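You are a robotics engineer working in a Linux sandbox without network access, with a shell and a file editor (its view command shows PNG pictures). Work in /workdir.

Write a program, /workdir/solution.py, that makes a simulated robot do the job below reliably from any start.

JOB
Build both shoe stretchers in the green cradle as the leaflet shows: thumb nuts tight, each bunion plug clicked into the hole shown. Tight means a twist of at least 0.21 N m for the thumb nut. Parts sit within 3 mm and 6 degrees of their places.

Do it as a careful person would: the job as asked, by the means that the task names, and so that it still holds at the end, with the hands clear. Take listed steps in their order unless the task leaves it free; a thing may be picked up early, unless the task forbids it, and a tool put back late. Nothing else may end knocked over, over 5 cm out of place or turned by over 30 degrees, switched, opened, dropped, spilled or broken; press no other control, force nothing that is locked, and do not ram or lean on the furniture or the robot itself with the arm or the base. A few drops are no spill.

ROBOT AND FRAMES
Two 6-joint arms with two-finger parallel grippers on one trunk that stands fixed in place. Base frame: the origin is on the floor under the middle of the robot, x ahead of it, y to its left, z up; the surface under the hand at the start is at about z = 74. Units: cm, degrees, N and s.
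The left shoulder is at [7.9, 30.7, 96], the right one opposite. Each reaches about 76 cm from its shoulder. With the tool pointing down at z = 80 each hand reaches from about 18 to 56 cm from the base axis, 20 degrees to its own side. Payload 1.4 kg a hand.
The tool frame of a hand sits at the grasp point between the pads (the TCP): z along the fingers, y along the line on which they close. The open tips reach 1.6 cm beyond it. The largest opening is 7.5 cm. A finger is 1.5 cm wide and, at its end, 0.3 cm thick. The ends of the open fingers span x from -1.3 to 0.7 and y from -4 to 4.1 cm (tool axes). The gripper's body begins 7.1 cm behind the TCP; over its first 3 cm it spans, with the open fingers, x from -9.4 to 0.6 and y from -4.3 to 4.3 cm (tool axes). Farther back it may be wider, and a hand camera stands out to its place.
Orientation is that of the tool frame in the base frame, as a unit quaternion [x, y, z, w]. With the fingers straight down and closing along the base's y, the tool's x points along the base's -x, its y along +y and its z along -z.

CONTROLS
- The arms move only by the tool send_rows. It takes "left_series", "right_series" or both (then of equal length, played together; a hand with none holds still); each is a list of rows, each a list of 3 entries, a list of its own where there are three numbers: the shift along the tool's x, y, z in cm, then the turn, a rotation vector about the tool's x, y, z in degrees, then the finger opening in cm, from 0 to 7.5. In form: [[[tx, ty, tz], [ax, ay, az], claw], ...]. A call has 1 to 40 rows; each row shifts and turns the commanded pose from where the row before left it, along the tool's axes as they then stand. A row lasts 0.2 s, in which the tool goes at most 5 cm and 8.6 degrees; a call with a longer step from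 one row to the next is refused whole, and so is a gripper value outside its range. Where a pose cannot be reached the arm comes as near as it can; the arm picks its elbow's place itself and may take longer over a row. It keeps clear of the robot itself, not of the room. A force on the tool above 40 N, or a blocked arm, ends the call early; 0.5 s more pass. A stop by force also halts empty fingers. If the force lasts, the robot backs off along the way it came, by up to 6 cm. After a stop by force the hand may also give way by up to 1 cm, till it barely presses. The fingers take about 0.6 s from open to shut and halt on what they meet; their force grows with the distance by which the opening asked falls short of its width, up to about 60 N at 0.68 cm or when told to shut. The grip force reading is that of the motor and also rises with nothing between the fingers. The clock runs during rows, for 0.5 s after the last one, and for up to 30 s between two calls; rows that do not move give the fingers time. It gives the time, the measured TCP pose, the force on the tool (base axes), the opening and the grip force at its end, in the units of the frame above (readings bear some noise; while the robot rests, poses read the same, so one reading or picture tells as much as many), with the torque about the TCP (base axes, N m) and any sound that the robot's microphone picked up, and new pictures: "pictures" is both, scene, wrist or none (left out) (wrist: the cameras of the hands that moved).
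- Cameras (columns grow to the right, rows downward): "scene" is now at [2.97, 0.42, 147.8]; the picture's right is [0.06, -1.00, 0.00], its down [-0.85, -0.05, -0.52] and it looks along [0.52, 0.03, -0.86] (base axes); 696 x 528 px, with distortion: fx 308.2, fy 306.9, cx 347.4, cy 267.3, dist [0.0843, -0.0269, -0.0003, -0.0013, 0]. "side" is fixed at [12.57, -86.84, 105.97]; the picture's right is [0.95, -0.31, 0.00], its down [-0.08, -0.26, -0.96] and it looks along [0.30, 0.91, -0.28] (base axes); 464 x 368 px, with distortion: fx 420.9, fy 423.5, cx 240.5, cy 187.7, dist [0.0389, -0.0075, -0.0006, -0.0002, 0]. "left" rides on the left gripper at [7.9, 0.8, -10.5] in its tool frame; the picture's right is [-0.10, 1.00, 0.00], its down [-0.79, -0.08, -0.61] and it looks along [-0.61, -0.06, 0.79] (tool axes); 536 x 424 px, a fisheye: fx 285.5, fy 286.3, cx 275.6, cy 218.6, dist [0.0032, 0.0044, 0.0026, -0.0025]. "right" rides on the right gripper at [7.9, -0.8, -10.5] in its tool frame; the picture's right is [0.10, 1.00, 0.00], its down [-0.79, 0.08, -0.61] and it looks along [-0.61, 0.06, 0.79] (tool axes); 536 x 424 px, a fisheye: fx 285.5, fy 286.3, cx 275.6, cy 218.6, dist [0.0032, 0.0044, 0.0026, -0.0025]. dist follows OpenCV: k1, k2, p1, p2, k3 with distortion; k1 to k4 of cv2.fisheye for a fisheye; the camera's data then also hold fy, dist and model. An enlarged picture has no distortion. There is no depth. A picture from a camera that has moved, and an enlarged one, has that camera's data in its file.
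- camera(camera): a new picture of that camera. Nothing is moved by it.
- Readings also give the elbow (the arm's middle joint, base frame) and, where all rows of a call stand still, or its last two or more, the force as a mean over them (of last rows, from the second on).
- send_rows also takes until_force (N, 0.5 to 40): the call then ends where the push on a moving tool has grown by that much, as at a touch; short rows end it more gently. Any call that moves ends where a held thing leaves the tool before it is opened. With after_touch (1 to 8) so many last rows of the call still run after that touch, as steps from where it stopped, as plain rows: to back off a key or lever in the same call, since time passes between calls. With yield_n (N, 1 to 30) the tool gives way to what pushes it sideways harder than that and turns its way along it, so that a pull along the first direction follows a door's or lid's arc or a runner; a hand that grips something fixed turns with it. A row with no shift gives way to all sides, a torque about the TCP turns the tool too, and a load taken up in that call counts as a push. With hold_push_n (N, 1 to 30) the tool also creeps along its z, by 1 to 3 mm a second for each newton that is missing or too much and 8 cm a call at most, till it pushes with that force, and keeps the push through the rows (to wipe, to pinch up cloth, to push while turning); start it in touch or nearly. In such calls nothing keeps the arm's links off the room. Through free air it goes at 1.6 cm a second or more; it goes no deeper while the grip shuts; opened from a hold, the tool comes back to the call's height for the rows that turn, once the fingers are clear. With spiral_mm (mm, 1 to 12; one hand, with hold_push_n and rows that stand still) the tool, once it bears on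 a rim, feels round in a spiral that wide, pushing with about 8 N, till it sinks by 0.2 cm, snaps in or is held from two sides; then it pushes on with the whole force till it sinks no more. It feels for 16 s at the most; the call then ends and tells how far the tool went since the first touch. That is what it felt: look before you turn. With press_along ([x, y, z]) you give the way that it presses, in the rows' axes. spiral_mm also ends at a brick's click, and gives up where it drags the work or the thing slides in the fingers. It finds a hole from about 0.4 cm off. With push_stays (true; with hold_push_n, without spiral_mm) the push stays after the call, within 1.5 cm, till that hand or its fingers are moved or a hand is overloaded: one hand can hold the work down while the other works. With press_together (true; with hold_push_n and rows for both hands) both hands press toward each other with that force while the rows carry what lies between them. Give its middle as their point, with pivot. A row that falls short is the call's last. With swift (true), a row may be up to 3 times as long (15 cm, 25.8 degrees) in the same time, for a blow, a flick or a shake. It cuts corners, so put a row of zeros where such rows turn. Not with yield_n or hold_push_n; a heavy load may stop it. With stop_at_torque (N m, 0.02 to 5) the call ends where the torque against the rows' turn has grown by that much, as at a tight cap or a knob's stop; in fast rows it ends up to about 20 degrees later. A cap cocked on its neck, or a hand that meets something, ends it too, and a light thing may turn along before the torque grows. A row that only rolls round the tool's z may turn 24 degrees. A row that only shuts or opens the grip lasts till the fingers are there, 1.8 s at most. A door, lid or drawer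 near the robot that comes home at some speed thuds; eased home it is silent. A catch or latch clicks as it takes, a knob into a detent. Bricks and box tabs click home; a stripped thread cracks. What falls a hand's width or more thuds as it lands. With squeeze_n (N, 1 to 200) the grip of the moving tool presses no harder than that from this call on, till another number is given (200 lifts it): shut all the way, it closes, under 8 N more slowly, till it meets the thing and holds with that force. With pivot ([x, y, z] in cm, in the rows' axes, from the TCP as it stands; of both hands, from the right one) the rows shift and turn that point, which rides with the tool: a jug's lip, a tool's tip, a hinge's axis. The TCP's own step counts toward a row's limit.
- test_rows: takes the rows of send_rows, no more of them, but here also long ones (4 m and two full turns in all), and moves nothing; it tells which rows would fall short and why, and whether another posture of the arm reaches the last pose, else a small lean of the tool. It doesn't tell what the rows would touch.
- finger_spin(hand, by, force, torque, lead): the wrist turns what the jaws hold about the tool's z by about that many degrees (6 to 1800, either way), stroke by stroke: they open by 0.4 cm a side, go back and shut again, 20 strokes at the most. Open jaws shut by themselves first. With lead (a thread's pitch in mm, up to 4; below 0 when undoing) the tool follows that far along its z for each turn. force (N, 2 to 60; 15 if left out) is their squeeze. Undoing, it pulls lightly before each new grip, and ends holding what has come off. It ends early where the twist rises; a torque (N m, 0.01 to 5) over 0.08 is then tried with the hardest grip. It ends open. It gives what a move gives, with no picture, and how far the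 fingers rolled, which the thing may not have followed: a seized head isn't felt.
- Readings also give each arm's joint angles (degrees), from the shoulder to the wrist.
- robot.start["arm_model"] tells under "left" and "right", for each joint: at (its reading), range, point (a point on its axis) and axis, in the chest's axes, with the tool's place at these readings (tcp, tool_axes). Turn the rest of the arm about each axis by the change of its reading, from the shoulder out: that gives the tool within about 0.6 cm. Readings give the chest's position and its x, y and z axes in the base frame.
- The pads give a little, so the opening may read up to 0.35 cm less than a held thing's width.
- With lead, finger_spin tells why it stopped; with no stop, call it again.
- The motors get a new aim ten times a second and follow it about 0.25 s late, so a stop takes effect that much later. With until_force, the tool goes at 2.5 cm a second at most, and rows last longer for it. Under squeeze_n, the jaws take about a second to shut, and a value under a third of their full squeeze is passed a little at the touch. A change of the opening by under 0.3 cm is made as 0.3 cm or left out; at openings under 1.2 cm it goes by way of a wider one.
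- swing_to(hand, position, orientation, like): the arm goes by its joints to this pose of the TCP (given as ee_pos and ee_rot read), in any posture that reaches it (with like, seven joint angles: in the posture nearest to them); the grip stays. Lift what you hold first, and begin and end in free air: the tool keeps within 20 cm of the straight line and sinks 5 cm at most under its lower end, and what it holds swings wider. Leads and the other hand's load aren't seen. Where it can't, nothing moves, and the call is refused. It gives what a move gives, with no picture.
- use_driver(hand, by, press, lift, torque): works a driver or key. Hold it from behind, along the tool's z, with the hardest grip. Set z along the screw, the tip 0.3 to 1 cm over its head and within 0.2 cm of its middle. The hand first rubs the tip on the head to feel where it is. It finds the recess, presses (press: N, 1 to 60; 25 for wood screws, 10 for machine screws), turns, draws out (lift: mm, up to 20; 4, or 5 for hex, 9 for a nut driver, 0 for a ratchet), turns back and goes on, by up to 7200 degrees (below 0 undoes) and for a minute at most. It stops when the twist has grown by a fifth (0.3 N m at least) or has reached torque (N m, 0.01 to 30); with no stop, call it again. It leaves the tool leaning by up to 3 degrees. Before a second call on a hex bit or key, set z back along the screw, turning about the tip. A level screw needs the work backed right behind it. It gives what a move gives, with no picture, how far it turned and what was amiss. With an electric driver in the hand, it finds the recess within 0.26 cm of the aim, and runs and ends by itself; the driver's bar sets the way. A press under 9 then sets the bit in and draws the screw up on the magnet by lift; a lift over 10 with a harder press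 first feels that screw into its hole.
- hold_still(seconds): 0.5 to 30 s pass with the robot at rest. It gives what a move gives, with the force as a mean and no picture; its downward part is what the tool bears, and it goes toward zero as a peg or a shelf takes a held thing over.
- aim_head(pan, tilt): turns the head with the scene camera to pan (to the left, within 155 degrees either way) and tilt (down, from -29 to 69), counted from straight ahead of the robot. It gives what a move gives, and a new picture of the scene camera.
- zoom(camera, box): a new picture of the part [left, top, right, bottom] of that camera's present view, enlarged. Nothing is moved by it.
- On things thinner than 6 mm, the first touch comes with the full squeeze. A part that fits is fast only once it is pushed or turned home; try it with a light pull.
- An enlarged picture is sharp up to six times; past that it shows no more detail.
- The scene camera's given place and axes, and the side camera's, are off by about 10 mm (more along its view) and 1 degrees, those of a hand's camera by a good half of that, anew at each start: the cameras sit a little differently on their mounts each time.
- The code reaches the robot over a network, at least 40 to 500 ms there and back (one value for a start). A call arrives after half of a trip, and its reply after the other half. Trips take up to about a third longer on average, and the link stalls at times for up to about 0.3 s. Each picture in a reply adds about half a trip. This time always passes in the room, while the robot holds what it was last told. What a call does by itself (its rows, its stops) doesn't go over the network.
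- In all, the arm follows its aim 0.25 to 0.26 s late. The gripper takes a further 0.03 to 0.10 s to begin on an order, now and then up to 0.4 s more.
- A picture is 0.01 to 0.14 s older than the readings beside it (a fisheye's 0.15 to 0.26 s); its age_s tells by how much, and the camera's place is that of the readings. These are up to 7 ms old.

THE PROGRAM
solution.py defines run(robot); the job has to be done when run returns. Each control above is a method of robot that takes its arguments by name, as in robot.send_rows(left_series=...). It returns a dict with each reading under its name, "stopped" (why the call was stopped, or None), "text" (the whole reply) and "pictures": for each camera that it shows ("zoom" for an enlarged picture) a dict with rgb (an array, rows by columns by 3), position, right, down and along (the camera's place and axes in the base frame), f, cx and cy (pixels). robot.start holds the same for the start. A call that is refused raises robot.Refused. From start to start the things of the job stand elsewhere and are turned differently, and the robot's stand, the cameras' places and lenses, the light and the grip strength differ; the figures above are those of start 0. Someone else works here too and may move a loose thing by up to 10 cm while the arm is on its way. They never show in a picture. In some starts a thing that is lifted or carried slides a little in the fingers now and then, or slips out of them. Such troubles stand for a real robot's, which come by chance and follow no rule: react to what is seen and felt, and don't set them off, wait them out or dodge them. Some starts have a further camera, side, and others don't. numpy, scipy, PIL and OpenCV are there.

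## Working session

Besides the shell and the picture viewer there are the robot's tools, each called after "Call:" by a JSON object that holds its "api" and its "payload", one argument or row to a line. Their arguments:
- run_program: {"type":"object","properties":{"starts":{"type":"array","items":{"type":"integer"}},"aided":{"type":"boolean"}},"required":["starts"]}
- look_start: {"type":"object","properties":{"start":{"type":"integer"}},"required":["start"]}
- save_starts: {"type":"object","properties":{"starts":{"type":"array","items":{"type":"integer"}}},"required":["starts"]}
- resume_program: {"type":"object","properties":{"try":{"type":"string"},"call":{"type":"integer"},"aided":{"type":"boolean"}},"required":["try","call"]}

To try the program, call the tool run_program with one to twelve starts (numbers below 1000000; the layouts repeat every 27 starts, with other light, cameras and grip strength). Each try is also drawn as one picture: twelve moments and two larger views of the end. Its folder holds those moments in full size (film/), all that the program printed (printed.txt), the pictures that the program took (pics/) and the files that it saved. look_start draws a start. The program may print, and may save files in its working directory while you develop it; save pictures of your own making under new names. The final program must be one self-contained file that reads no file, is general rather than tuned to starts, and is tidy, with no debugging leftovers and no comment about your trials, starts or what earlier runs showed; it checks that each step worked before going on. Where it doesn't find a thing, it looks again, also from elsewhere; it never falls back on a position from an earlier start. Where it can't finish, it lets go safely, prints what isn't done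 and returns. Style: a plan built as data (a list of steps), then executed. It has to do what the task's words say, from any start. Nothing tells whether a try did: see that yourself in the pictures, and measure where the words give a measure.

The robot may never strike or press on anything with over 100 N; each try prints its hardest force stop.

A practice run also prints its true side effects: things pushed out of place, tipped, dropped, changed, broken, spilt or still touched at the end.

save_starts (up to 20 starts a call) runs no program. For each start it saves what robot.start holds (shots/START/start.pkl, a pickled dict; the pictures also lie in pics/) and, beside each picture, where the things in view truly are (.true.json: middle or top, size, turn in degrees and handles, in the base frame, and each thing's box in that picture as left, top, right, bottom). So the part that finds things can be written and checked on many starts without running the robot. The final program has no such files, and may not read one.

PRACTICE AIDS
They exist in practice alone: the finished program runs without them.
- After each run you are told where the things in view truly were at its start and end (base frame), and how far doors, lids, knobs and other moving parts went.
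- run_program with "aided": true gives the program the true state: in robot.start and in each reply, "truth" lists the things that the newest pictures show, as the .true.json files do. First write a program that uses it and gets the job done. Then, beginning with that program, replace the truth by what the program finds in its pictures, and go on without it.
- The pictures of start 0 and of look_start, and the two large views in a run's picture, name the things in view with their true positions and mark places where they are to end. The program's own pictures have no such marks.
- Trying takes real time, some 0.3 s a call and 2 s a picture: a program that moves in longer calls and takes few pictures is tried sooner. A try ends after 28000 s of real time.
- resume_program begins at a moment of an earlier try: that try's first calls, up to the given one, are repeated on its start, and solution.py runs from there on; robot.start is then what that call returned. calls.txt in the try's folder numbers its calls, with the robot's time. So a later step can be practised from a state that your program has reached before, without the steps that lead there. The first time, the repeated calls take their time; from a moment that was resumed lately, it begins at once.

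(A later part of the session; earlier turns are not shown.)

```bash
cd /workdir && cat p/40_arm.py p/50_kinds.py
```

```text
# ---------------------------------------------------------------------------------- arms

JOINTS = [0, 1, 3, 4, 5, 6]
LEAST_BEND = 28 * DEG
PLAY = np.array([0.22, 0.09, 0.07, 0.06, 0.09, 0.09]) * DEG      # half the backlash of each joint
FRICTION = np.array([0.27, 0.65, 0.55, 0.45, 0.4, 0.4]) * DEG    # how far each joint trails its aim
SCATTER = np.array([0.08, 0.15, 0.2, 0.18, 0.13, 0.11]) * DEG    # how far off it ends a small move
STIFFNESS = np.array([8000, 8000, 8000, 1000, 1000, 1000])       # N cm for each radian
# Spreads of the errors of an arm: its foot, joint zeros, sag, joint scales, backlash, the links,
# the camera's mount, and what is left over near one posture, at the joints and at the tool.
FLAWS = np.r_[[1.] * 3, [1. * DEG] * 3, [1.7 * DEG] * 6, [0.5 * DEG] * 6, [0.6 * DEG] * 6, [0.05 * DEG] * 6,
              [0.15 * DEG] * 15, [0.5] * 3, [0.5 * DEG] * 3, [0.07 * DEG] * 6, [0.05] * 3, [0.12 * DEG] * 3]


class Chain:
    """The geometry of one arm, as its motors count it."""

    def __init__(self, model, chest):
        self.q0, self.limits = np.array(model['at'])[JOINTS] * DEG, np.array(model['range'])[JOINTS] * DEG
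        self.points = apply(chest, np.array(model['point'])[JOINTS])
        self.axes = unit(np.array(model['axis'])[JOINTS]) @ chest[:3, :3].T
        u, _, v = np.linalg.svd(np.array(model['tool_axes']).T)
        self.T0 = chest @ pose(u @ v, model['tcp'])
        foot, shoulder, elbow, wrist, across, roll = self.points
        crossing = roll + self.axes[5] * ((across - roll) @ self.axes[5])
        self.crossing = apply(inverse(self.T0), crossing)
        self.shoulder = np.hypot(*(shoulder - foot)[:2]), shoulder[2]
        self.links = np.linalg.norm(elbow - shoulder), np.linalg.norm(wrist - elbow)
        self.wrist = np.linalg.norm(crossing - wrist)
        self.zero, self.signs = np.zeros(6), np.ones(6)
        self.signs = np.sign(self.solve(self.forward(self.q0 + 0.01)[0]) - self.solve(self.T0))
        self.zero = self.q0 - self.solve(self.T0)

    def forward(self, q):
        """The tool's pose, its Jacobian and the frames of the links, each with its origin on its joint."""
        T, links = np.eye(4), []
        for R, point in zip(turn(self.axes * (q - self.q0)[:, None]), self.points):
            T = T @ pose(R, point - R @ point)
            links.append(pose(T[:3, :3], apply(T, point)))
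        links, T = np.array(links), T @ self.T0
        axes = (links[:, :3, :3] @ self.axes[..., None])[..., 0]
        return T, np.vstack([np.cross(axes, T[:3, 3] - links[:, :3, 3]).T, axes.T]), links

    def solve(self, T):
        """Joint angles for any array of poses; the elbow comes out straight where they are too far."""
        x, a = T[..., :3, 0], T[..., :3, 2]
        W = T[..., :3, :3] @ self.crossing + T[..., :3, 3]
        dx, dy = W[..., 0] - self.points[0, 0], W[..., 1] - self.points[0, 1]
        bearing = np.arctan2(dy, dx)
        c, s = np.cos(bearing), np.sin(bearing)
        pitch = np.arctan2(a[..., 0] * c + a[..., 1] * s, -a[..., 2])
        cp, sp = np.cos(pitch), np.sin(pitch)
        ahead = np.stack([c * cp, s * cp, sp], -1)
        roll = np.arctan2((x * np.cross(a, ahead)).sum(-1), -(x * ahead).sum(-1))
        r = np.hypot(dx, dy) - self.shoulder[0] - self.wrist * sp
        h = W[..., 2] - self.shoulder[1] + self.wrist * cp
        upper, lower = self.links
        bend = np.arccos(np.clip((r * r + h * h - upper ** 2 - lower ** 2) / (2 * upper * lower), -1, 1))
        rise = np.arctan2(h, r) + np.arctan2(lower * np.sin(bend), upper + lower * np.cos(bend))
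        side = np.arcsin(np.clip(a[..., 1] * c - a[..., 0] * s, -1, 1))
        return np.stack([-bearing, -rise, bend, rise - bend - pitch, side, roll], -1) * self.signs + self.zero

    def slack(self, q):
        """How well the joints keep from their ends, and the elbow from being too straight to hold still."""
        ends = np.minimum(q - self.limits[:, 0], self.limits[:, 1] - q).min(-1)
        return np.minimum(2 * ends - 4 * DEG, q[..., 2] - self.zero[2] - LEAST_BEND) / DEG


class Arm:
    """One arm. It learns from pictures where its tool truly is, and leads its joints against their friction."""

    def __init__(self, robot, name):
        self.robot, self.name, self.side, self.to_bench = robot, name, 1 if name == 'left' else -1, np.eye(4)
        self.chain = self.geometry()
        self.flaws, self.cov = np.zeros(len(FLAWS)), np.diag(FLAWS ** 2)
        self.q, self.play = self.chain.q0, np.zeros(6)
        self.bias, self.friction = np.zeros(6), FRICTION.copy()
        self.aim, self.claw, self.squeeze, self.held = None, robot.start[name + '_gripper_width'], None, None
        self.read(robot.start)
        self.camera = inverse(self.read_pose) @ View(robot.start['pictures'][name]).T
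        self.mount, self.mount_cov = np.eye(4), doubt(0.45, 0.45, 0.5, 0.5)

    def geometry(self):
        start = self.robot.start
        chest = pose(np.array(start['chest axes']).T, start['chest position'])
        return Chain(start['arm_model'][self.name], self.to_bench @ chest)

    def refer_to(self, to_bench):
        self.to_bench = to_bench
        self.chain = self.geometry()

    def read(self, reply, path=()):
        """Takes over the readings of a reply; the path tells from which side each joint came."""
        self.reply, self.width = reply, reply[self.name + '_gripper_width']
        R = Rotation.from_quat(reply[self.name + '_ee_rot']).as_matrix()
        self.read_pose = self.to_bench @ pose(R, reply[self.name + '_ee_pos'])
        q = np.array(reply[self.name + '_joint angles'])[JOINTS] * DEG
        T, J, _ = self.chain.forward(q)
        weights = np.r_[[0.04 * DEG / 0.015] * 3, [1.] * 3] ** 2
        q = q + np.linalg.solve(J.T @ (J * weights[:, None]) + np.eye(6), J.T @ (weights * between(T, self.read_pose)))
        steps = np.diff([self.q, *path, q], axis=0)
        if len(path):
            steps = np.vstack([steps[:-2], steps[-2:].sum(0)]) if len(path) == 1 else steps[:-1]
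        for step in steps:
            self.play = np.clip(self.play - step / PLAY, -1, 1)
        moved = np.linalg.norm(q - self.q)
        keep = np.r_[np.ones(len(FLAWS) - 12), [np.exp(-moved / (3 * DEG))] * 6, [np.exp(-moved / (25 * DEG))] * 6]
        self.flaws = self.flaws * keep
        self.cov = self.cov * np.outer(keep, keep) + np.diag((1 - keep ** 2) * FLAWS ** 2)
        self.q = q

    def model(self, q, play):
        """The true pose of the tool at these motor angles, its Jacobian, and how the flaws bear on it."""
        T, J, links = self.chain.forward(q)
        T = T @ self.mount
        lever = np.cross(T[:3, 3] - 10 * T[:3, 2] - links[:, :3, 3], -Z) / 30
        tilts = [carry(L[:3, 3], T[:3, 3])[:, 3:] @ L[:3, :3] for L in links[:5]]
        effect = np.hstack([carry(links[0, :3, 3], T[:3, 3]), J, J * (lever * J[3:].T).sum(1), J * (q - self.chain.q0),
                            J * play, *tilts, np.kron(np.eye(2), T[:3, :3]), J, np.eye(6)])
        return nudge(T, effect @ self.flaws + J @ (PLAY * play)), J, effect

    def tool(self):
        return self.model(self.q, self.play)[0]

    def tool_cov(self):
        effect = self.model(self.q, self.play)[2]
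        return effect @ self.cov @ effect.T

    def learn(self, T, cov):
        """Takes in that the tool was seen at T, within cov."""
        expected, _, effect = self.model(self.q, self.play)
        prior = effect @ self.cov @ effect.T
        gain = self.cov @ effect.T @ np.linalg.inv(prior)
        self.cov = self.cov - gain @ (prior - cov) @ gain.T
        for _ in range(3):
            self.flaws = self.flaws + gain @ between(self.tool(), T)

    def rough_joints(self, tools):
        """Nearly the joint angles for an array of true tool poses."""
        foot = shift(*self.chain.points[0])
        return self.chain.solve(foot @ inverse(nudge(foot, self.flaws[:6])) @ tools) - self.flaws[6:12]

    def joints(self, T, play=np.zeros(6)):
        """The motor angles that bring the tool truly to T."""
        q = self.rough_joints(T)
        for _ in range(10):
            if self.chain.slack(q) < -18:
                break
            now, J, _ = self.model(q, play)
            step = np.linalg.solve(J, between(now, T))
            q = q + step * min(1, 0.2 / (np.abs(step).max() + 1e-9))
            if np.abs(step).max() < 1e-4 and self.chain.slack(q) > -10:
                return q
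        raise Trouble(f'the {self.name} arm does not reach that far')

    def reset(self, q=None):
        """Sets the commanded pose afresh, by default to where the arm stands, which takes any push off it."""
        self.aim = self.q + self.bias if q is None else q
        T = inverse(self.to_bench) @ self.chain.forward(self.aim)[0]
        self.read(self.robot.swing_to(hand=self.name, position=T[:3, 3].tolist(), like=np.insert(self.aim / DEG, 2, 0).tolist(),
                                      orientation=Rotation.from_matrix(T[:3, :3]).as_quat().tolist()))

    def send(self, aims, claw=None, path=(), **options):
        """Commands these motor angles, one for each row. Returns why the call was stopped, if it was."""
        self.claw = self.claw if claw is None else float(np.clip(claw, 0, 7.5))
        rows, T = [], self.chain.forward(self.aim)[0]
        for aim in aims:
            first, goal = self.aim, self.chain.forward(aim)[0]
            step = between(T, goal)
            parts = int(max(np.linalg.norm(step[:3]) / 4.5, np.linalg.norm(step[3:]) / (8 * DEG))) + 1
            for k in range(1, parts + 1):
                after = goal if k == parts else self.chain.forward(first + (aim - first) * k / parts)[0]
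                row = inverse(T) @ after
                rows.append([row[:3, 3].tolist(), (rotvec(row[:3, :3]) / DEG).tolist(), self.claw])
                T = after
            self.aim = aim
        for k in range(0, len(rows), 40):
            reply = self.robot.send_rows(**{self.name + '_series': rows[k:k + 40]}, **options)
            if reply['stopped']:
                break
        self.read(reply, () if reply['stopped'] else path)
        if reply['stopped'] or 'hold_push_n' in options:
            self.aim = None
        return reply['stopped']

    def follow(self, path, claw=None, free=True):
        """Takes the links through these joint angles, each motor leading by its friction and backlash.

        From a move through free air the arm also learns how much lead it needs.
        """
        if self.aim is None:
            self.reset()
        before, last, aims = self.q, self.q + PLAY * self.play, []
        way, aim = np.zeros(6), self.aim
        for q in path:
            moving = np.abs(q - last) > 0.04 * DEG
            way, last = np.where(moving, np.sign(q - last), way), np.where(moving, q, last)
            aim = np.where(way != 0, q + self.bias + way * (self.friction + PLAY), aim)
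            aims.append(aim)
        stopped = self.send([*aims, aim], claw, path)
        if stopped:
            raise Trouble(f'the {self.name} arm stopped: {stopped}')
        if not free:
            return
        surprise = np.clip(self.aim - self.q - self.bias - way * self.friction, -DEG, DEG) * np.abs(way)
        stuck = (self.q - before) * way < 0.03 * DEG if len(path) == 1 else np.zeros(6, bool)
        surprise = np.where(stuck, way * np.maximum(surprise * way, 0.2 * DEG), surprise)
        self.bias = np.clip(self.bias + 0.35 * surprise, -2.5 * DEG, 2.5 * DEG)
        self.friction = np.clip(self.friction + 0.25 * surprise * way, 0.5 * FRICTION, 2 * FRICTION)

    def line(self, A, B, step=1.5):
        """Joint angles along the straight way from one tool pose to another."""
        twist = between(A, B)
        count = int(max(np.linalg.norm(twist[:3]) / step, np.linalg.norm(twist[3:]) / (6 * DEG))) + 1
        return [self.joints(nudge(A, twist * k / count)) for k in range(1, count + 1)]

    def move(self, T, claw=None, step=1.5, free=True):
        self.follow(self.line(self.tool(), T, step), claw, free)

    def settle(self, T, seats, height, within=0.06, tries=7):
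        """Holds the hand so far over T that sinking brings the seats, points in the tool frame, exactly there.

        Each joint that moves adds its own scatter, so only those are moved that are worth it.
        """
        subsets = [np.flatnonzero([k >> j & 1 for j in range(6)]) for k in range(1, 64)]
        for _ in range(tries):
            now, J, _ = self.model(self.q, self.play)
            maps = [carry(now[:3, 3], seat)[:3] for seat in apply(now, seats)]
            rise = np.mean(maps, 0)[2]
            landed = np.eye(6) - np.outer(J[:, 1], rise) / (rise @ J[:, 1])
            W = np.vstack([*[m[:2] @ landed / (within * len(maps) ** 0.5) for m in maps],
                           landed[3:] / ([[1.5], [1.5], [6]] * np.array(DEG)), rise / 0.2])
            miss, A = W @ between(now, T), W @ J
            miss[-1] += height / 0.2
            if miss @ miss < 1.3:
                return
            noise, options = (A ** 2).sum(0) * SCATTER ** 2, []
            for some in subsets:
                step = np.zeros(6)
                step[some] = np.linalg.solve(A[:, some].T @ A[:, some] + np.eye(len(some)) / (4 * DEG) ** 2, A[:, some].T @ miss)
                step[np.abs(step) < 0.045 * DEG] = 0
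                if step.any():
                    options.append((((miss - A @ step) ** 2).sum() + 0.6 * noise[step != 0].sum(), step))
            if options:
                self.follow([self.q + PLAY * self.play + min(options, key=lambda option: option[0])[1]])

    def sink(self, depth, point):
        """Lowers a point of the tool frame by turning the shoulder alone, so that no other joint adds its scatter."""
        now, J, _ = self.model(self.q, self.play)
        rate = carry(now[:3, 3], apply(now, point))[2] @ J[:, 1]
        steps = np.linspace(0, -depth / rate, int(depth / 0.2) + 2)[1:]
        self.follow([self.q + PLAY * self.play + step * np.eye(6)[1] for step in steps], free=False)

    def push(self, force, point):
        """Bears straight down for a moment at a point of the tool frame. Tells whether something clicked.

        Each motor leads by just the torque that this takes, so that the hand neither slides nor turns.
        """
        if self.aim is None:
            self.reset()
        now, J, _ = self.model(self.q, self.play)
        lead = -force * carry(now[:3, 3], apply(now, point))[2] @ J / STIFFNESS
        self.send([self.aim + share * lead for share in (0.15, 0.3, 0.5, 0.7, 0.85, 1, 1, 1, 0.7, 0.4, 0.15, 0, 0)])
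        return 'click' in self.reply['text']

    def seek(self, force, width):
        """Presses down and feels round in a spiral of this width in mm, till what it holds drops in."""
        if self.aim is None:
            self.reset()
        self.send([self.aim] * 10, hold_push_n=force, spiral_mm=width, press_along=(-self.tool()[2, :3]).tolist())
        return 'click' in self.reply['text']

    def grip(self, claw, squeeze=None, wait=1):
        """Opens or shuts the fingers while the arm stays where it is."""
        if self.aim is None:
            self.reset()
        self.send([self.aim] * wait, claw, **({'squeeze_n': squeeze} if squeeze else {}))

    def picture(self, box=None):
        """A view from the hand's camera, posed by the arm's model."""
        if box:
            return self.pose_view(View(self.robot.zoom(camera=self.name, box=box)['pictures']['zoom'], scale=0.5))
        return self.pose_view(View(self.robot.camera(camera=self.name)['pictures'][self.name]))

    def fingers(self, tool):
        return [Body(shape, tool @ shift(0, side * self.width / 2, 0)) for side, shape in FINGERS.items()]

    def pose_view(self, view):
        tool = self.tool()
        view.T, view.hand = tool @ inverse(self.mount) @ self.camera, [*self.fingers(tool), Body(PALM, tool)]
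        for body in view.hand:
            body.grow = 0.12
        return view

    def find_mount(self, view):
        """Works out how the camera sits on the hand from where the fingers are in a view just taken."""
        view.T, view.hand = inverse(self.mount) @ self.camera, []
        eye = Body(None, view.T, self.mount_cov)
        align([view], self.fingers(np.eye(4)), eye=eye)
        self.mount, self.mount_cov = self.camera @ inverse(eye.T), eye.cov + doubt(0.03, 0.03, 0.05, 0.05)
        self.pose_view(view)


# ---------------------------------------------------------------------------------- the parts and the hand

def hand_points():
    """Points on the hand: place in the tool frame, side of the finger that carries it (or 0), and coarseness."""
    rings, rows = np.array(FINGER_RINGS), []
    for z in (1.58, 1.45, 1., 0.5, 0., -0.5, -1.05, -1.8, -2.7, -3.6, -4.2, -4.8, -5.8):
        x0, x1, y0, y1 = [np.interp(-z, -rings[:, 0], rings[:, k]) for k in range(1, 5)]
        coarse = int(z < -1.1)
        xs = np.linspace(x0, x1, int((x1 - x0) / (0.5 + 0.7 * coarse)) + 2)
        rows += [(x, side * y, z, side, coarse) for side in (1, -1) for x, y in [(x0, y0), (x1, y0), *zip(xs, [y1] * len(xs))]]
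    rim = [(x, y) for x in np.linspace(-9, 0.5, 7) for y in np.linspace(-4.4, 4.4, 7) if x in (-9, 0.5) or abs(y) > 4]
    rows += [(x, y, z, 0, 2) for x, y in rim for z in (-6.6, -8.8)]
    rows += [(-4.4 + 3 * np.cos(a), 3 * np.sin(a), z, 0, 2) for a in np.arange(8) * np.pi / 4 for z in (-11, -14, -17, -20)]
    rows += [(x, 0, -12, 0, 2) for x in np.arange(0, 8, 1.5)]
    rows += [(x, y, z, 0, 2) for x, z in ((7.4, -11.9), (8.9, -10.4), (10.7, -12.2), (9.2, -13.6)) for y in (-1.7, 0, 1.7)]
    rows = np.array(rows)
    return rows[:, :3], rows[:, 3:4] * Y / 2, rows[:, 4].astype(int)


HAND, HAND_SPREAD, HAND_GRAIN = hand_points()
Grip = namedtuple('Grip', 'tool middle width opening cost')


class Kind:
    """One sort of part: its shape and colour, and how it can lie, be held and be put in.

    rests: the part's directions that can point up, the usual one first; stages: those to put it down on.
    holds: middle of the grip, closing axis, width, finger clearance and cost. The fingers may come from
    any side around the closing axis. seats: the points that must meet their counterparts; gap: how high
    over its place the part stays if they miss. A round part is the same all round its z axis.
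    """

    def __init__(self, name, shape, colour, rests, stages, holds, squeeze, seats, gap, anchor=None, round=False):
        self.name, self.shape, self.colour, self.squeeze, self.round = name, shape, colour, squeeze, round
        self.seats, self.gap = np.array(seats, float), gap
        self.rests, self.stages = [[upright(unit(np.array(up, float))) for up in ups] for ups in (rests, stages)]
        self.anchor = shape.middle if anchor is None else np.array(anchor)
        self.hull = shape.points[np.unique(np.round(shape.points / 0.8), axis=0, return_index=True)[1]]
        self.grips = []
        for middle, axis, width, room, cost in holds:
            y = np.array(axis, float)
            start = unit(np.cross(np.cross(y, -Z), y)) if abs(y[2]) < 0.9 else X
            for sign in (1,) if round and abs(y[2]) < 0.9 else (1, -1):
                for z in turn(np.arange(0, 360, 5 if round else 10)[:, None] * DEG * y) @ start:
                    for pad, shallow in (((0.15, 0, 1.15), 0.4), ((0., 0, 0.7), 0.)):
                        tool = pose(np.c_[np.cross(sign * y, z), sign * y, z], middle) @ pose(p=-np.array(pad))
                        if shape.distance(apply(tool, (HAND + HAND_SPREAD * width)[HAND_GRAIN == 2])).min() > 0.4:
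                            self.grips.append(Grip(tool, np.array(middle), width, min(width + 2 * room, 7.5), cost + shallow))
        self.tools = np.array([g.tool for g in self.grips])

    def height(self, R):
        """How high the part's origin is over flat ground when it is turned by R."""
        return -(self.shape.corners @ R[2]).min()

    def alike(self, T, step=15):
        """All poses that cannot be told from T; a round part's first one has its y axis level."""
        if not self.round:
            return T[None]
        level = T @ pose(turn(np.arctan2(T[2, 1], T[2, 0]) * Z))
        return level @ pose(spins(step))

    def nearest(self, T, U):
        """Of the poses that cannot be told from T, the one that is turned most like U."""
        M = T[:3, :3].T @ U[:3, :3]
        return T @ pose(turn(np.arctan2(M[1, 0] - M[0, 1], M[0, 0] + M[1, 1]) * Z)) if self.round else T


def tilts(*degrees):
    return [(np.sin(a * DEG), 0, np.cos(a * DEG)) for a in degrees]


def toe_kind(side, wood):
    holds = [((x, -0.015 * side, 1.3), Y, 3.57, 0.45, cost) for x, cost in ((0., 0.), (1.2, 0.5))]
    holds.append(((0.2, -0.4 * side, 1.34), Z, 2.68, 0.7, 2.))
    return Kind(f"{'left' if side > 0 else 'right'} {wood} toe half", toe_shape(side, wood), wood,
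                [Z, Y, -Y, (-0.1, 0, -1)], [Z, side * Y], holds, 40,
                [(TOE_HOLES[i][0], -HOLE_LINE * side, 0) for i in (1, 3)], 3.29)


def heel_kind(wood):
    holds = [((0.8, 0, 1.4), Y, 5.39, 0.8, 0.), ((0.05, 0, 1.4), X, 6.3, 0.6, 1.), ((0.9, 0, 1.4), Z, 2.8, 0.7, 2.)]
    return Kind(f'{wood} heel block', heel_shape(wood), wood, [Z, -Z, Y, -Y, -X], [Z, Y, -Y, -X], holds, 40,
                [(0, 0, 0), (2.1, 0, 0)], 4.25)


def plug_kind(name, r, colour, rests):
    holds = [((0, 0, 0.5), Y, 2 * r, 0.55, 0.), ((0, 0, 0.8), Y, 2 * r, 0.55, 0.2), ((0, 0, 0.3), Z, 2.2, 0.6, 3.)]
    return Kind(name, plug_shape(r, colour), colour, rests, [X], holds, 25, [(0, 0, -0.8)], 0.8, (0, 0, 0.62), round=True)


SPINDLE = Kind('spindle', spindle_shape(), 'black', [Z, (0, 1, 0.3), (0, -1, 0.3), (0.14, 0, -1)], [Z],
               [((x, 0, 1.36), Y, 0.66, 1., cost) for x, cost in ((-1., 0.), (-3., 1.5), (1., 1.5))], 60,
               [(-8.45, 0, 0), (8., 0, 0)], 0.55, (-14, 0, 1.36))
TOES = {(wood, side): toe_kind(side, wood) for wood in ('beech', 'cedar') for side in (1, -1)}
HEELS = {wood: heel_kind(wood) for wood in ('beech', 'cedar')}
NUT = Kind('thumb nut', nut_shape(), 'brass', tilts(0, 41, 90, 180), [Z, X],
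           [((0, 0, 0.2), Y, 2.78, 0.6, 0.), ((0, 0, 0), Z, 1.8, 0.6, 2.)], 30, [(0, 0, -0.9)], 1.45, (0, 0, 0.27), round=True)
SMALL_PLUG = plug_kind('small bunion plug', 0.8, 'blue', tilts(90, 0, 52, 152, 180))
LARGE_PLUG = plug_kind('large bunion plug', 1.15, 'black', tilts(0, 39, 90, 160, 180))
```

```bash
cd /workdir && cat p/60_scene.py p/70_plan.py
```

```text
# ---------------------------------------------------------------------------------- the scene

TABLE_TOP = 74.                                         # in the robot's base frame
WORK_AREA = (-22.5, 34., -58., 48.)                     # where loose parts can lie
NEIGHBOURS = [((9.5, 60, -90, -50), 1.5), ((8, 60, -90, -75), 14.)]     # the things of the job next door
PLATFORM = ((-20, 16.8, -42, 42), 90.5)                 # under the shoulders, in the robot's base frame
GOOD_MATCH = 0.42
RESTING = doubt(0.03, 0.01, 0.1, 0.3)


class Part(Body):
    """A part that has been seen. It is loose, or held, or seated at its place in the job."""

    def __init__(self, kind, T, cov):
        super().__init__(kind.shape, T, cov)
        self.kind, self.seated, self.barred = kind, False, []
        self.grip = self.grasp = self.in_hand = None

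    @property
    def middle(self):
        return apply(self.T, self.shape.middle)

    def take_up(self, tool, grip):
        """Notes how the part comes to sit in the hand, whose pads centre and square it as they shut."""
        T = self.kind.nearest(inverse(tool) @ self.T, inverse(grip.tool))
        R = turn(np.cross(T[:3, :3] @ grip.tool[:3, 1], Y)) @ T[:3, :3]
        self.grip = grip
        self.grasp = self.in_hand = pose(R, apply(T, grip.middle) * (1, 0, 1) - R @ grip.middle)

    def play(self, tool, slide, twist):
        """The covariance of the held part's pose, if it can slide and twist so much between the pads."""
        A = carry(apply(self.T, self.grip.middle), self.T[:3, 3]) @ np.kron(np.eye(2), tool[:3, :3])
        return A @ np.diag(np.r_[slide, 0.05, slide, twist * DEG * np.array([0.6, 1, 0.6])] ** 2) @ A.T


def rectangle(x0, x1, y0, y1, z):
    return np.array([(x0, y0, z), (x1, y0, z), (x1, y1, z), (x0, y1, z)], float)


class Relief:
    """The height of whatever stands at each place, in several maps that are grown by a margin."""
    MARGINS = (0., 0.12, 0.27, 0.45, 0.7, 1., 1.4)
    ORIGIN, SCALE = np.array([-62., -95.]), 10

    def __init__(self, pieces):
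        self.maps = np.full((len(self.MARGINS), 1250, 1750), TABLE, np.float32)
        for piece in sorted(pieces, key=lambda piece: piece[:, 2].max()):
            rim = cv2.convexHull(np.round(self.cell(piece)[:, ::-1] * 8).astype(np.int32))
            for margin, layer in zip(self.MARGINS, self.maps):
                cv2.fillConvexPoly(layer, rim, float(piece[:, 2].max()), shift=3)
                if margin:
                    cv2.polylines(layer, [rim], True, float(piece[:, 2].max()), int(round(2 * margin * self.SCALE)), shift=3)

    def cell(self, points):
        return (points[..., :2] - self.ORIGIN) * self.SCALE

    def height(self, points, layer=0):
        cell = np.clip(self.cell(points) + 0.5, 0, np.array(self.maps.shape[1:]) - 1).astype(int)
        return self.maps[layer, cell[..., 0], cell[..., 1]]

    def crowding(self, tools, opening):
        """A cost for how close the hand comes to things at each of these poses; infinite where it touches."""
        local = HAND + HAND_SPREAD * np.reshape(opening, (-1, 1, 1))
        points = local @ np.swapaxes(tools[:, :3, :3], 1, 2) + tools[:, None, :3, 3]
        layer, above = np.array([1, 2, 4])[HAND_GRAIN], np.array([0.08, 0.3, 0.5])[HAND_GRAIN]
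        cost = np.zeros(len(tools))
        for extra, price in enumerate((np.inf, 2.5, 0.7)):
            gaps = points[..., 2] - self.height(points, layer + extra) - above * (1 + 0.6 * extra)
            cost += np.where(gaps.min(1) < 0, price, 0)
        return cost


def pieces_of(body):
    return [apply(body.T, piece) for piece in body.shape.pieces]


def board_tones(view):
    """The picture's tones, less those of the bare board in it."""
    if not hasattr(view, 'tones'):
        spots = np.array([(x, side * y, 0.) for x in range(-16, 17, 2) for y in range(14, 38, 2) for side in (1, -1)])
        spots = spots[view.inside(view.project(spots))]
        spots = spots[view.clear(spots, [])]
        view.tones = tones(view.rgb)
        view.tones -= np.median(sample(view.tones, view.project(spots)[None])[0], 0) if len(spots) > 8 else (0.15, 0.32, 5.)
    return view.tones


def coloured(view, colour):
    """Where in the picture a thing of this colour may be."""
    red, yellow, light = np.moveaxis(board_tones(view), 2, 0)
    if colour == 'beech':
        edges = np.hypot(cv2.Sobel(light, -1, 1, 0), cv2.Sobel(light, -1, 0, 1)) > 0.3
        wood = (np.abs(red - 0.04) < 0.13) & (np.abs(yellow) < 0.22)
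        size = max(3, int(3 * view.focal[0] / view.T[2, 3]))
        return cv2.blur((edges & wood).astype(np.float32), (size, size)) * cv2.blur(wood.astype(np.float32), (5, 5)) > 0.02
    return {'blue': (red < -0.4) & (yellow < -0.55), 'black': (light < -0.7) & (yellow < -0.12) & (np.abs(red + 0.14) < 0.2),
            'brass': (yellow > 0.25) & (red < 0.3), 'cedar': (red > 0.24) & (yellow < 0.4), 'paper': light > -0.3}[colour]


def edge_maps(view, materials, size):
    """For each material and each of twelve directions: how well an edge within size pixels suits."""
    F = board_tones(view)
    dx, dy = cv2.Sobel(F, -1, 1, 0) * 0.4, cv2.Sobel(F, -1, 0, 1) * 0.4
    maps = []
    for material in materials:
        weights = np.array(CONTRAST[material], np.float32)
        gx, gy = -dx @ weights[:3], -dy @ weights[:3]
        for a in np.arange(12) * np.pi / 6:
            c, s = np.float32(np.cos(a)), np.float32(np.sin(a))
            suit = c * gx + s * gy - 0.7 * np.abs(c * gy - s * gx)
            suit += weights[3] * (np.abs(c * dx[..., 2] + s * dy[..., 2]) - 0.7 * np.abs(c * dy[..., 2] - s * dx[..., 2]))
            maps.append(cv2.blur(cv2.dilate(np.clip(suit - 0.05, 0, 0.5), np.ones((size, size))), (size, size)))
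    return np.reshape(maps, (len(materials), 12, *F.shape[:2]))


def likely_poses(view, shape, anchor, rotations, seeds, spacing, count):
    """Of all these rotations with the anchor at any of the seeds, the few whose outline suits the picture best."""
    materials = sorted({*shape.material, 'crease'})
    size = int(1.5 * spacing * view.focal[0] / np.linalg.norm(seeds.mean(0) - view.T[:3, 3])) | 1
    maps, found = edge_maps(view, materials, size), []
    tiles = np.unique(np.floor(seeds[:, :2] / 14), axis=0, return_inverse=True)[1].ravel()
    for tile in range(tiles.max() + 1):
        here = seeds[tiles == tile]
        middle = here[np.argmin(np.linalg.norm(here - here.mean(0), axis=1))]
        for R in rotations:
            line = view.outline(Body(shape, pose(R, middle - R @ anchor)))
            if len(line.points) < 8:
                continue
            points, _, normals, kinds = [column[::len(line.points) // 90 + 1] for column in line]
            pixels = view.project(points - middle + here[:, None])
            inside = view.inside(pixels)
            u, v = np.moveaxis(np.where(inside[..., None], pixels + 0.5, 0).astype(int), 2, 0)
            way = np.round(np.arctan2(normals[:, 1], normals[:, 0]) * 6 / np.pi).astype(int) % 12
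            scores = (maps[np.searchsorted(materials, kinds), way, v, u] * inside).mean(1)
            found += [(scores[k], pose(R, here[k] - R @ anchor)) for k in np.argsort(-scores)[:4]]
    chosen = []
    for _, T in sorted(found, key=lambda item: -item[0]):
        gaps = [(np.linalg.norm(apply(T, anchor) - apply(U, anchor)), np.linalg.norm(T[:3, :3] - U[:3, :3])) for U in chosen]
        near = [turned for gap, turned in gaps if gap < 1.6]
        if len(near) < 3 and all(turned > 0.8 for turned in near):
            chosen.append(T)
            if len(chosen) == count:
                break
    return chosen


def silhouette_test(view, middle):
    """Learns the colours of a round part and its surroundings. Gives a test of how much of it a body covers."""
    patch = np.stack(np.meshgrid(*[np.linspace(-2.3, 2.3, 47)] * 2), -1)
    centre, scale = view.project(middle), view.focal[0] / np.linalg.norm(middle - view.T[:3, 3])
    F, r = tones(sample(view.rgb, centre + patch * scale)) * (1, 1, 0.45), np.linalg.norm(patch, axis=-1)
    own, other = [np.sort(np.linalg.norm(F[:, :, None] - F[where][::3], axis=-1), -1)[..., :4].mean(-1)
                  for where in (r < 0.55, r > 2.)]
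    likeness = np.clip(2 * (other - own) / (other + own + 0.02), -1, 1)

    def cover(body):
        mask = np.zeros((188, 188), np.uint8)
        for piece in pieces_of(body):
            corners = (view.project(piece) - centre) / scale * 40 + 93.5
            cv2.fillConvexPoly(mask, cv2.convexHull(np.round(corners * 8).astype(np.int32)), 255, shift=3)
        return (cv2.resize(mask, (47, 47), interpolation=cv2.INTER_AREA) * likeness).sum() / 25500
    return cover


class Scene:
    """What is known of the bench and of the parts on it."""

    def __init__(self, to_bench):
        self.bench, self.leaflet, self.parts = Body(BENCH, np.eye(4)), None, []
        self.ground = Relief(pieces_of(self.bench))
        self.fixed = pieces_of(self.bench) + [rectangle(*box, top) for box, top in NEIGHBOURS]
        self.fixed.append(apply(to_bench, rectangle(*PLATFORM[0], PLATFORM[1])))

    def bodies(self):
        return [self.bench, *self.parts]

    def relief(self, without=None):
        sheet = [apply(self.leaflet.T, rectangle(x, x + 1, -21.2, 21.2, 0.4)) for x in range(30)] if self.leaflet else []
        return Relief(self.fixed + sheet + [piece for part in self.parts if part is not without for piece in pieces_of(part)])

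    def find_leaflet(self, view):
        seeds = np.array([(x, y, TABLE) for x in np.arange(18, 34, 1.) for y in np.arange(-22, 22, 1.)])
        rotations = turn(np.arange(-16, 17, 2)[:, None] * DEG * Z) @ turn(-63.5 * DEG * Y)
        sheets = [Body(LEAFLET, T, doubt(0.6, 0.1, 0.7, 2)) for T in likely_poses(view, LEAFLET, np.zeros(3), rotations, seeds, 1., 4)]
        for sheet in sheets:
            align([view], [sheet])
        self.leaflet = max(sheets, key=lambda sheet: sheet.match)

    def others(self, part):
        return [body for body in self.bodies() if body is not part]

    def lay(self, part, views):
        """Sets a part flat on the ground if the pictures bear that out, which makes its pose surer."""
        kind, R = part.kind, part.T[:3, :3]
        if kind.round:
            return self.orient(part, views)
        up = max((rest[2] for rest in kind.rests), key=lambda up: up @ R[2])
        flat = upright(R @ up) @ R
        floor = self.ground.height(part.middle)
        trial = Part(kind, pose(flat, part.middle - flat @ kind.shape.middle), doubt(0.1, 0.01, 0.2, 4))
        trial.T[2, 3] = floor + kind.height(flat)
        corners = apply(trial.T, kind.hull)
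        if (R @ up)[2] > np.cos(25 * DEG) and (corners[:, 2] - self.ground.height(corners)).min() > -0.3:
            align(views, [trial], self.others(part))
            if trial.match > part.match - 0.025:
                part.T, part.cov, part.match = trial.T, trial.cov, trial.match

    def orient(self, part, views):
        """Works out which way a round part points, trying how it can rest on the ground or lean on something."""
        kind, middle, others = part.kind, apply(part.T, part.kind.anchor), self.others(part)
        ring = middle + rectangle(-0.7, 0.7, -0.7, 0.7, 0.2)
        views = [view for view in views if view.inside(view.project(ring)).all() and view.clear(ring, others[1:]).all()]
        views = sorted(views, key=lambda view: np.linalg.norm(middle - view.T[:3, 3]) / view.focal[0])[:3]
        tests, ranked = [silhouette_test(view, middle) for view in views], []

        def cover(body):
            return np.mean([test(body) for test in tests])

        leaning = [upright(np.array(up)) for up in tilts(20, 55, 90, 125, 160)]
        for k, rest in enumerate(kind.rests + leaning if views else []):
            resting, trials = k < len(kind.rests), []
            for R in spins(360 if abs(rest[2, 2]) > 0.999 else 30) @ rest:
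                T = pose(R, middle - R @ kind.anchor)
                corners = apply(T, kind.shape.corners)
                drop = (corners[:, 2] - self.ground.height(corners)).min() * resting
                if abs(drop) < 0.6:
                    trials.append(Part(kind, shift(0, 0, -drop) @ T, doubt(0.2, 0.02, 1, 15) if resting else doubt(0.2, 0.2, 12, 12)))
            for trial in sorted(trials, key=cover)[-2:]:
                align(views, [trial], others)
                ranked.append((trial.match + 0.4 * cover(trial) + 0.1 * resting + 0.04 * (k == 0), trial))
        if ranked:
            best = max(ranked, key=lambda item: item[0])[1]
            part.T, part.cov, part.match, part.shown = best.T, best.cov, best.match, best.shown

    def candidates(self, kind, view, views, unusual):
        """Parts of this kind that show in the view and are not known yet, each fitted to all the views."""
        mask, spacing = coloured(view, kind.colour), 0.35 if kind.round else 0.7
        x0, x1, y0, y1 = WORK_AREA
        grid = np.stack(np.meshgrid(np.arange(x0, x1, spacing), np.arange(y0, y1, spacing), 0.), -1).reshape(-1, 3)
        rests = kind.rests if kind.round else kind.rests[1:] if unusual else kind.rests[:1]
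        hiders = [Body(b.shape, b.T, grow=0.25) for b in self.parts + [self.leaflet] if b]
        anchor_height = np.mean([kind.height(R) + R[2] @ kind.anchor for R in rests])
        seeds = grid + (self.ground.height(grid) + anchor_height)[:, None] * Z
        pixels = view.project(seeds)
        inside = view.inside(pixels)
        seeds, (u, v) = seeds[inside], np.round(pixels[inside]).astype(int).T
        seeds = seeds[cv2.erode(mask.astype(np.uint8), np.ones((3, 3)))[v, u] > 0]
        seeds = seeds[view.clear(seeds, hiders)]
        if len(seeds) < 3:
            return []
        yaws = spins(30 if kind.round else 5 if kind is SPINDLE else 10)
        rotations = [yaw @ R for R in rests for yaw in (yaws[:1] if kind.round and abs(R[2, 2]) > 0.99 else yaws)]
        found = []
        for T in likely_poses(view, kind.shape, kind.anchor, rotations, seeds, spacing, 12 if kind.round else 6):
            part = Part(kind, T, doubt(0.3, 0.3, 14, 14) if kind.round else doubt(0.5, 0.25, 3, 4))
            prior = part.cov
            align([view], [part], self.bodies())
            if part.match > 0.7 * GOOD_MATCH:
                part.cov = prior
                align(views, [part], self.bodies())
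                found.append(part)
        return [part for part in found if part.match > (GOOD_MATCH if kind is SPINDLE else 0.55) and part.shown > 15 * kind.shape.radius ** 0.7]

    def forget(self, views):
        """Strikes out the loose parts that are no longer where they were."""
        for part in [part for part in self.parts if not part.seated]:
            trial = Part(part.kind, part.T, doubt(0.15, 0.1, 1, 1))
            align(views, [trial], self.others(part))
            if trial.shown > 10 and trial.match < 0.8 * GOOD_MATCH:
                self.parts.remove(part)

    def find(self, wanted, views, unusual=False, fresh=None):
        """Adds parts that the fresh views show, till there are as many of each kind as wanted says."""
        def lacks(kind):
            return sum(part.kind is kind for part in self.parts) < wanted[kind]

        for view in fresh or views:
            for colour in ('cedar', 'blue', 'brass', 'black', 'beech'):
                found = [part for kind in wanted if kind.colour == colour and lacks(kind) and not (unusual and kind.round)
                         for part in self.candidates(kind, view, views, unusual)]
                for part in sorted(found, key=lambda part: -part.match - 0.02 * part.shape.radius):
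                    points = apply(part.T, part.kind.hull)
                    if lacks(part.kind) and all((other.shape.distance(apply(inverse(other.T), points)) < 0).mean() < 0.08
                                                for other in self.parts):
                        self.lay(part, views)
                        self.parts.append(part)
        return [kind for kind in wanted if lacks(kind)]


# ---------------------------------------------------------------------------------- planning

HOVER = 4.5
Leg = namedtuple('Leg', 'arm grip start goal final price')


def strain(arm, tools):
    """A cost for how awkward these tool poses are for the arm; infinite out of reach."""
    slack = np.minimum(*[arm.chain.slack(arm.rough_joints(shift(0, 0, up) @ tools)) for up in (0, HOVER + 1)])
    lean = np.arccos(np.clip(-tools[..., 2, 2], -1, 1)) / DEG
    askew = np.abs(np.arcsin(np.clip(tools[..., 2, 1], -1, 1))) / DEG
    cost = (np.maximum(0, 32 - slack) / 12) ** 2 + (lean / 42) ** 2 + (askew / 12) ** 2
    return np.where((slack > 4) & (lean < 66) & (askew < 32), cost, np.inf)


def handling(arm, kind, poses, relief, grips=None):
    """For each grip, the least cost of holding the part at one of these poses, and that pose."""
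    tools = poses[:, None] @ kind.tools
    cost = strain(arm, tools)
    if grips is not None:
        cost[:, ~grips] = np.inf
    some = np.isfinite(cost)
    openings = np.broadcast_to([g.opening for g in kind.grips], cost.shape)
    cost[some] += relief.crowding(tools[some], openings[some])
    return cost.min(0) + [g.cost for g in kind.grips], poses[cost.argmin(0)]


def stages(kind, relief):
    """Poses at which a part can be put down on free flat ground, and a cost for each."""
    spots = np.array([(x, side * y, 0.) for x in np.arange(-13.5, 14, 3) for y in np.arange(1.5, 37, 3) for side in (1, -1)])
    found = []
    for rest in kind.stages:
        for R in spins(360 if kind.round and rest[2, 2] > 0.99 else 15) @ rest:
            poses = pose(R, spots - R @ kind.shape.middle)
            floor = relief.height(spots)
            poses[:, 2, 3] = floor + kind.height(R)
            under = kind.hull @ R.T + poses[:, None, :3, 3]
            free = (relief.height(under, -1) < floor[:, None] + 0.02).all(1) & (relief.height(under) > floor[:, None] - 0.02).all(1)
            found.append(poses[free & (floor < DECK) & ((floor < 0.02) | (not kind.round))])
    poses = np.concatenate(found)
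    edge = np.minimum(17.8 - np.abs(poses[:, 0, 3]), 10)
    return poses, 4 + 0.1 * (10 - edge)


def plan(arms, part, goals, relief, final_grips=None, barred=()):
    """The first leg of the cheapest way to get a part to one of the goals, put down at most twice between."""
    kind = part.kind
    starts = kind.alike(part.T)
    first, start_poses = map(np.array, zip(*[handling(arm, kind, starts, relief) for arm in arms]))
    last, goal_poses = map(np.array, zip(*[handling(arm, kind, goals, relief, final_grips) for arm in arms]))
    for a, g in barred:
        first[a, g] += 3
    if not np.isfinite(first).any() or not np.isfinite(last).any():
        raise Trouble(f'neither hand can {"place" if np.isfinite(first).any() else "get at"} the {kind.name}')
    a, g = np.unravel_index(np.argmin(first + last), first.shape)
    price = (first + last)[a, g]
    direct = Leg(arms[a], g, start_poses[a, g], goal_poses[a, g], True, price)
    if price < first.min() + last.min() + 6:
        return direct

    poses, tolls = stages(kind, relief)
    step = 360 if not kind.round else 30 if kind is NUT else 180
    variants = np.array([kind.alike(T, step) for T in poses])
    extra = np.array([g.cost for g in kind.grips])
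    cost, place = np.full((len(poses), *first.shape), np.inf), np.zeros((len(poses), *first.shape), int)
    for rest in np.unique(np.round(poses[:, 2, :3], 2), axis=0):
        some = np.flatnonzero(np.abs(poses[:, 2, :3] - rest).max(1) < 0.02)
        for v in range(variants.shape[1]):
            tools = variants[some[0], v] @ kind.tools
            lowest = ((HAND + HAND_SPREAD * 3) @ tools[:, 2, :3].T + tools[:, 2, 3]).min(0) - poses[some[0], 2, 3]
            grips = np.flatnonzero((lowest + kind.height(poses[some[0], :3, :3]) > 0.08) & (np.abs(tools[:, 2, 1]) < 0.2))
            for a, arm in enumerate(arms):
                cells = np.ix_(some, [a], grips)
                new = (strain(arm, variants[some, v][:, None] @ kind.tools[grips]) + extra[grips])[:, None]
                place[cells], cost[cells] = np.where(new < cost[cells], v, place[cells]), np.minimum(new, cost[cells])
    checked, openings = np.zeros(len(poses), bool), np.array([g.opening for g in kind.grips])
    while True:
        arrive, leave = (cost + first).min((1, 2)) + tolls, (cost + last).min((1, 2))
        via = (cost + (cost + (leave + tolls)[:, None, None]).min(0)).min((1, 2))
        back = (cost + (cost + arrive[:, None, None]).min(0)).min((1, 2)) + tolls + leave
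        total = arrive + np.minimum(leave, via)
        best = np.argmin(total)
        if total[best] >= price:
            if np.isfinite(price):
                return direct
            raise Trouble(f'found no way to bring the {kind.name} to its place')
        needed = [best] + [np.argmin(back)] * int(via[best] < leave[best])
        if checked[needed].all():
            a, g = np.unravel_index(np.argmin(cost[best] + first), first.shape)
            return Leg(arms[a], g, start_poses[a, g], variants[best, place[best, a, g]], False, total[best])
        order = np.argsort(np.minimum(total, back))
        for s in {*needed, *order[~checked[order]][:25]} - {*np.flatnonzero(checked)}:
            a, g = np.nonzero(np.isfinite(cost[s]))
            cost[s, a, g] += relief.crowding(variants[s, place[s, a, g]] @ kind.tools[g], openings[g])
            checked[s] = True


def route(arm, goal, relief, claw):
    """Joint angles that take the hand, with what it holds, over everything to the goal's joint angles."""
    points = np.vstack([HAND + HAND_SPREAD * max(claw, arm.width), HAND + HAND_SPREAD * min(claw, arm.width)])
    if arm.held:
        points = np.vstack([points, apply(arm.held.in_hand, arm.held.kind.hull)])
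    chain, ends = arm.chain, [arm.q, goal]
    tools = [arm.model(q, arm.play)[0] for q in ends]

    def raised(T, up):
        q = np.clip(arm.rough_joints(shift(0, 0, up) @ T), chain.limits[:, 0] + 4 * DEG, chain.limits[:, 1] - 4 * DEG)
        q[2] = max(q[2], chain.zero[2] + LEAST_BEND + 8 * DEG)
        return q

    def gap(q):
        world = apply(arm.model(q, arm.play)[0], points)
        return (world[:, 2] - relief.height(world, -1)).min()

    def steps(a, b):
        A, B = chain.forward(a)[0], chain.forward(b)[0]
        count = int(max(np.linalg.norm(A[:3, 3] - B[:3, 3]) / 3.5, np.abs(a - b).max() / (6.5 * DEG))) + 1
        return [a + (b - a) * k / count for k in range(1, count + 1)]

    middle = (ends[0] + ends[1]) / 2
    home = np.r_[middle[0], 22 * DEG, 88 * DEG, 58 * DEG, 90 * DEG, middle[5]]
    for detour in ([], [home]):
        for height in (0, 4, 6.5, 9, 11.5, 14, 18, 23):
            tops = [raised(T, height - T[2, 3]) if height > T[2, 3] + 0.5 else q for T, q in zip(tools, ends)]
            stops = [tops[0], *detour, tops[1]]
            across = [q for a, b in zip(stops, stops[1:]) for q in steps(a, b)]
            if all(gap(q) > min(1.5, gap(tops[0]) - 0.1, gap(tops[1]) - 0.1) and gap(q) > 0.6 for q in across):
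                up = steps(ends[0], tops[0]) + tops[:1] if tops[0] is not ends[0] else []
                down = tops[1:] + steps(tops[1], ends[1]) if tops[1] is not ends[1] else []
                return up + across + down
    raise Trouble(f'found no free way for the {arm.name} hand')


def viewpoint(arm, target, distance, relief, slant=0, earlier=()):
    """The easiest tool pose, and its cost, from which the hand's camera sees the target at about this slant.

    It keeps away from the lines of sight of earlier views.
    """
    R = (spins(15)[:, None] @ turn(np.arange(-30, 50, 10)[:, None] * DEG * -Y) @ np.diag([-1., 1, -1])).reshape(-1, 3, 3)
    sight = arm.camera[:3, :3] @ unit(np.array([0, -0.2, 1]))
    tools, rays = pose(R, target - R @ (arm.camera[:3, 3] + distance * sight)), R @ sight
    cost = strain(arm, tools) + relief.crowding(shift(0, 0, -2) @ tools, 7.5)
    cost += ((np.arccos(-rays[:, 2]) / DEG - slant) / (15 if slant else 33)) ** 2
    for view in earlier:
        cost += 10 * np.exp(5 * (rays @ unit(target - view.T[:3, 3]) - 1))
    way = target + rays[:, None] * np.arange(-8, -1.9, 0.5)[:, None]
    cost += 10 * (way[..., 2] < relief.height(way, 3)).any(1)
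    return tools[np.argmin(cost)], cost.min()
```

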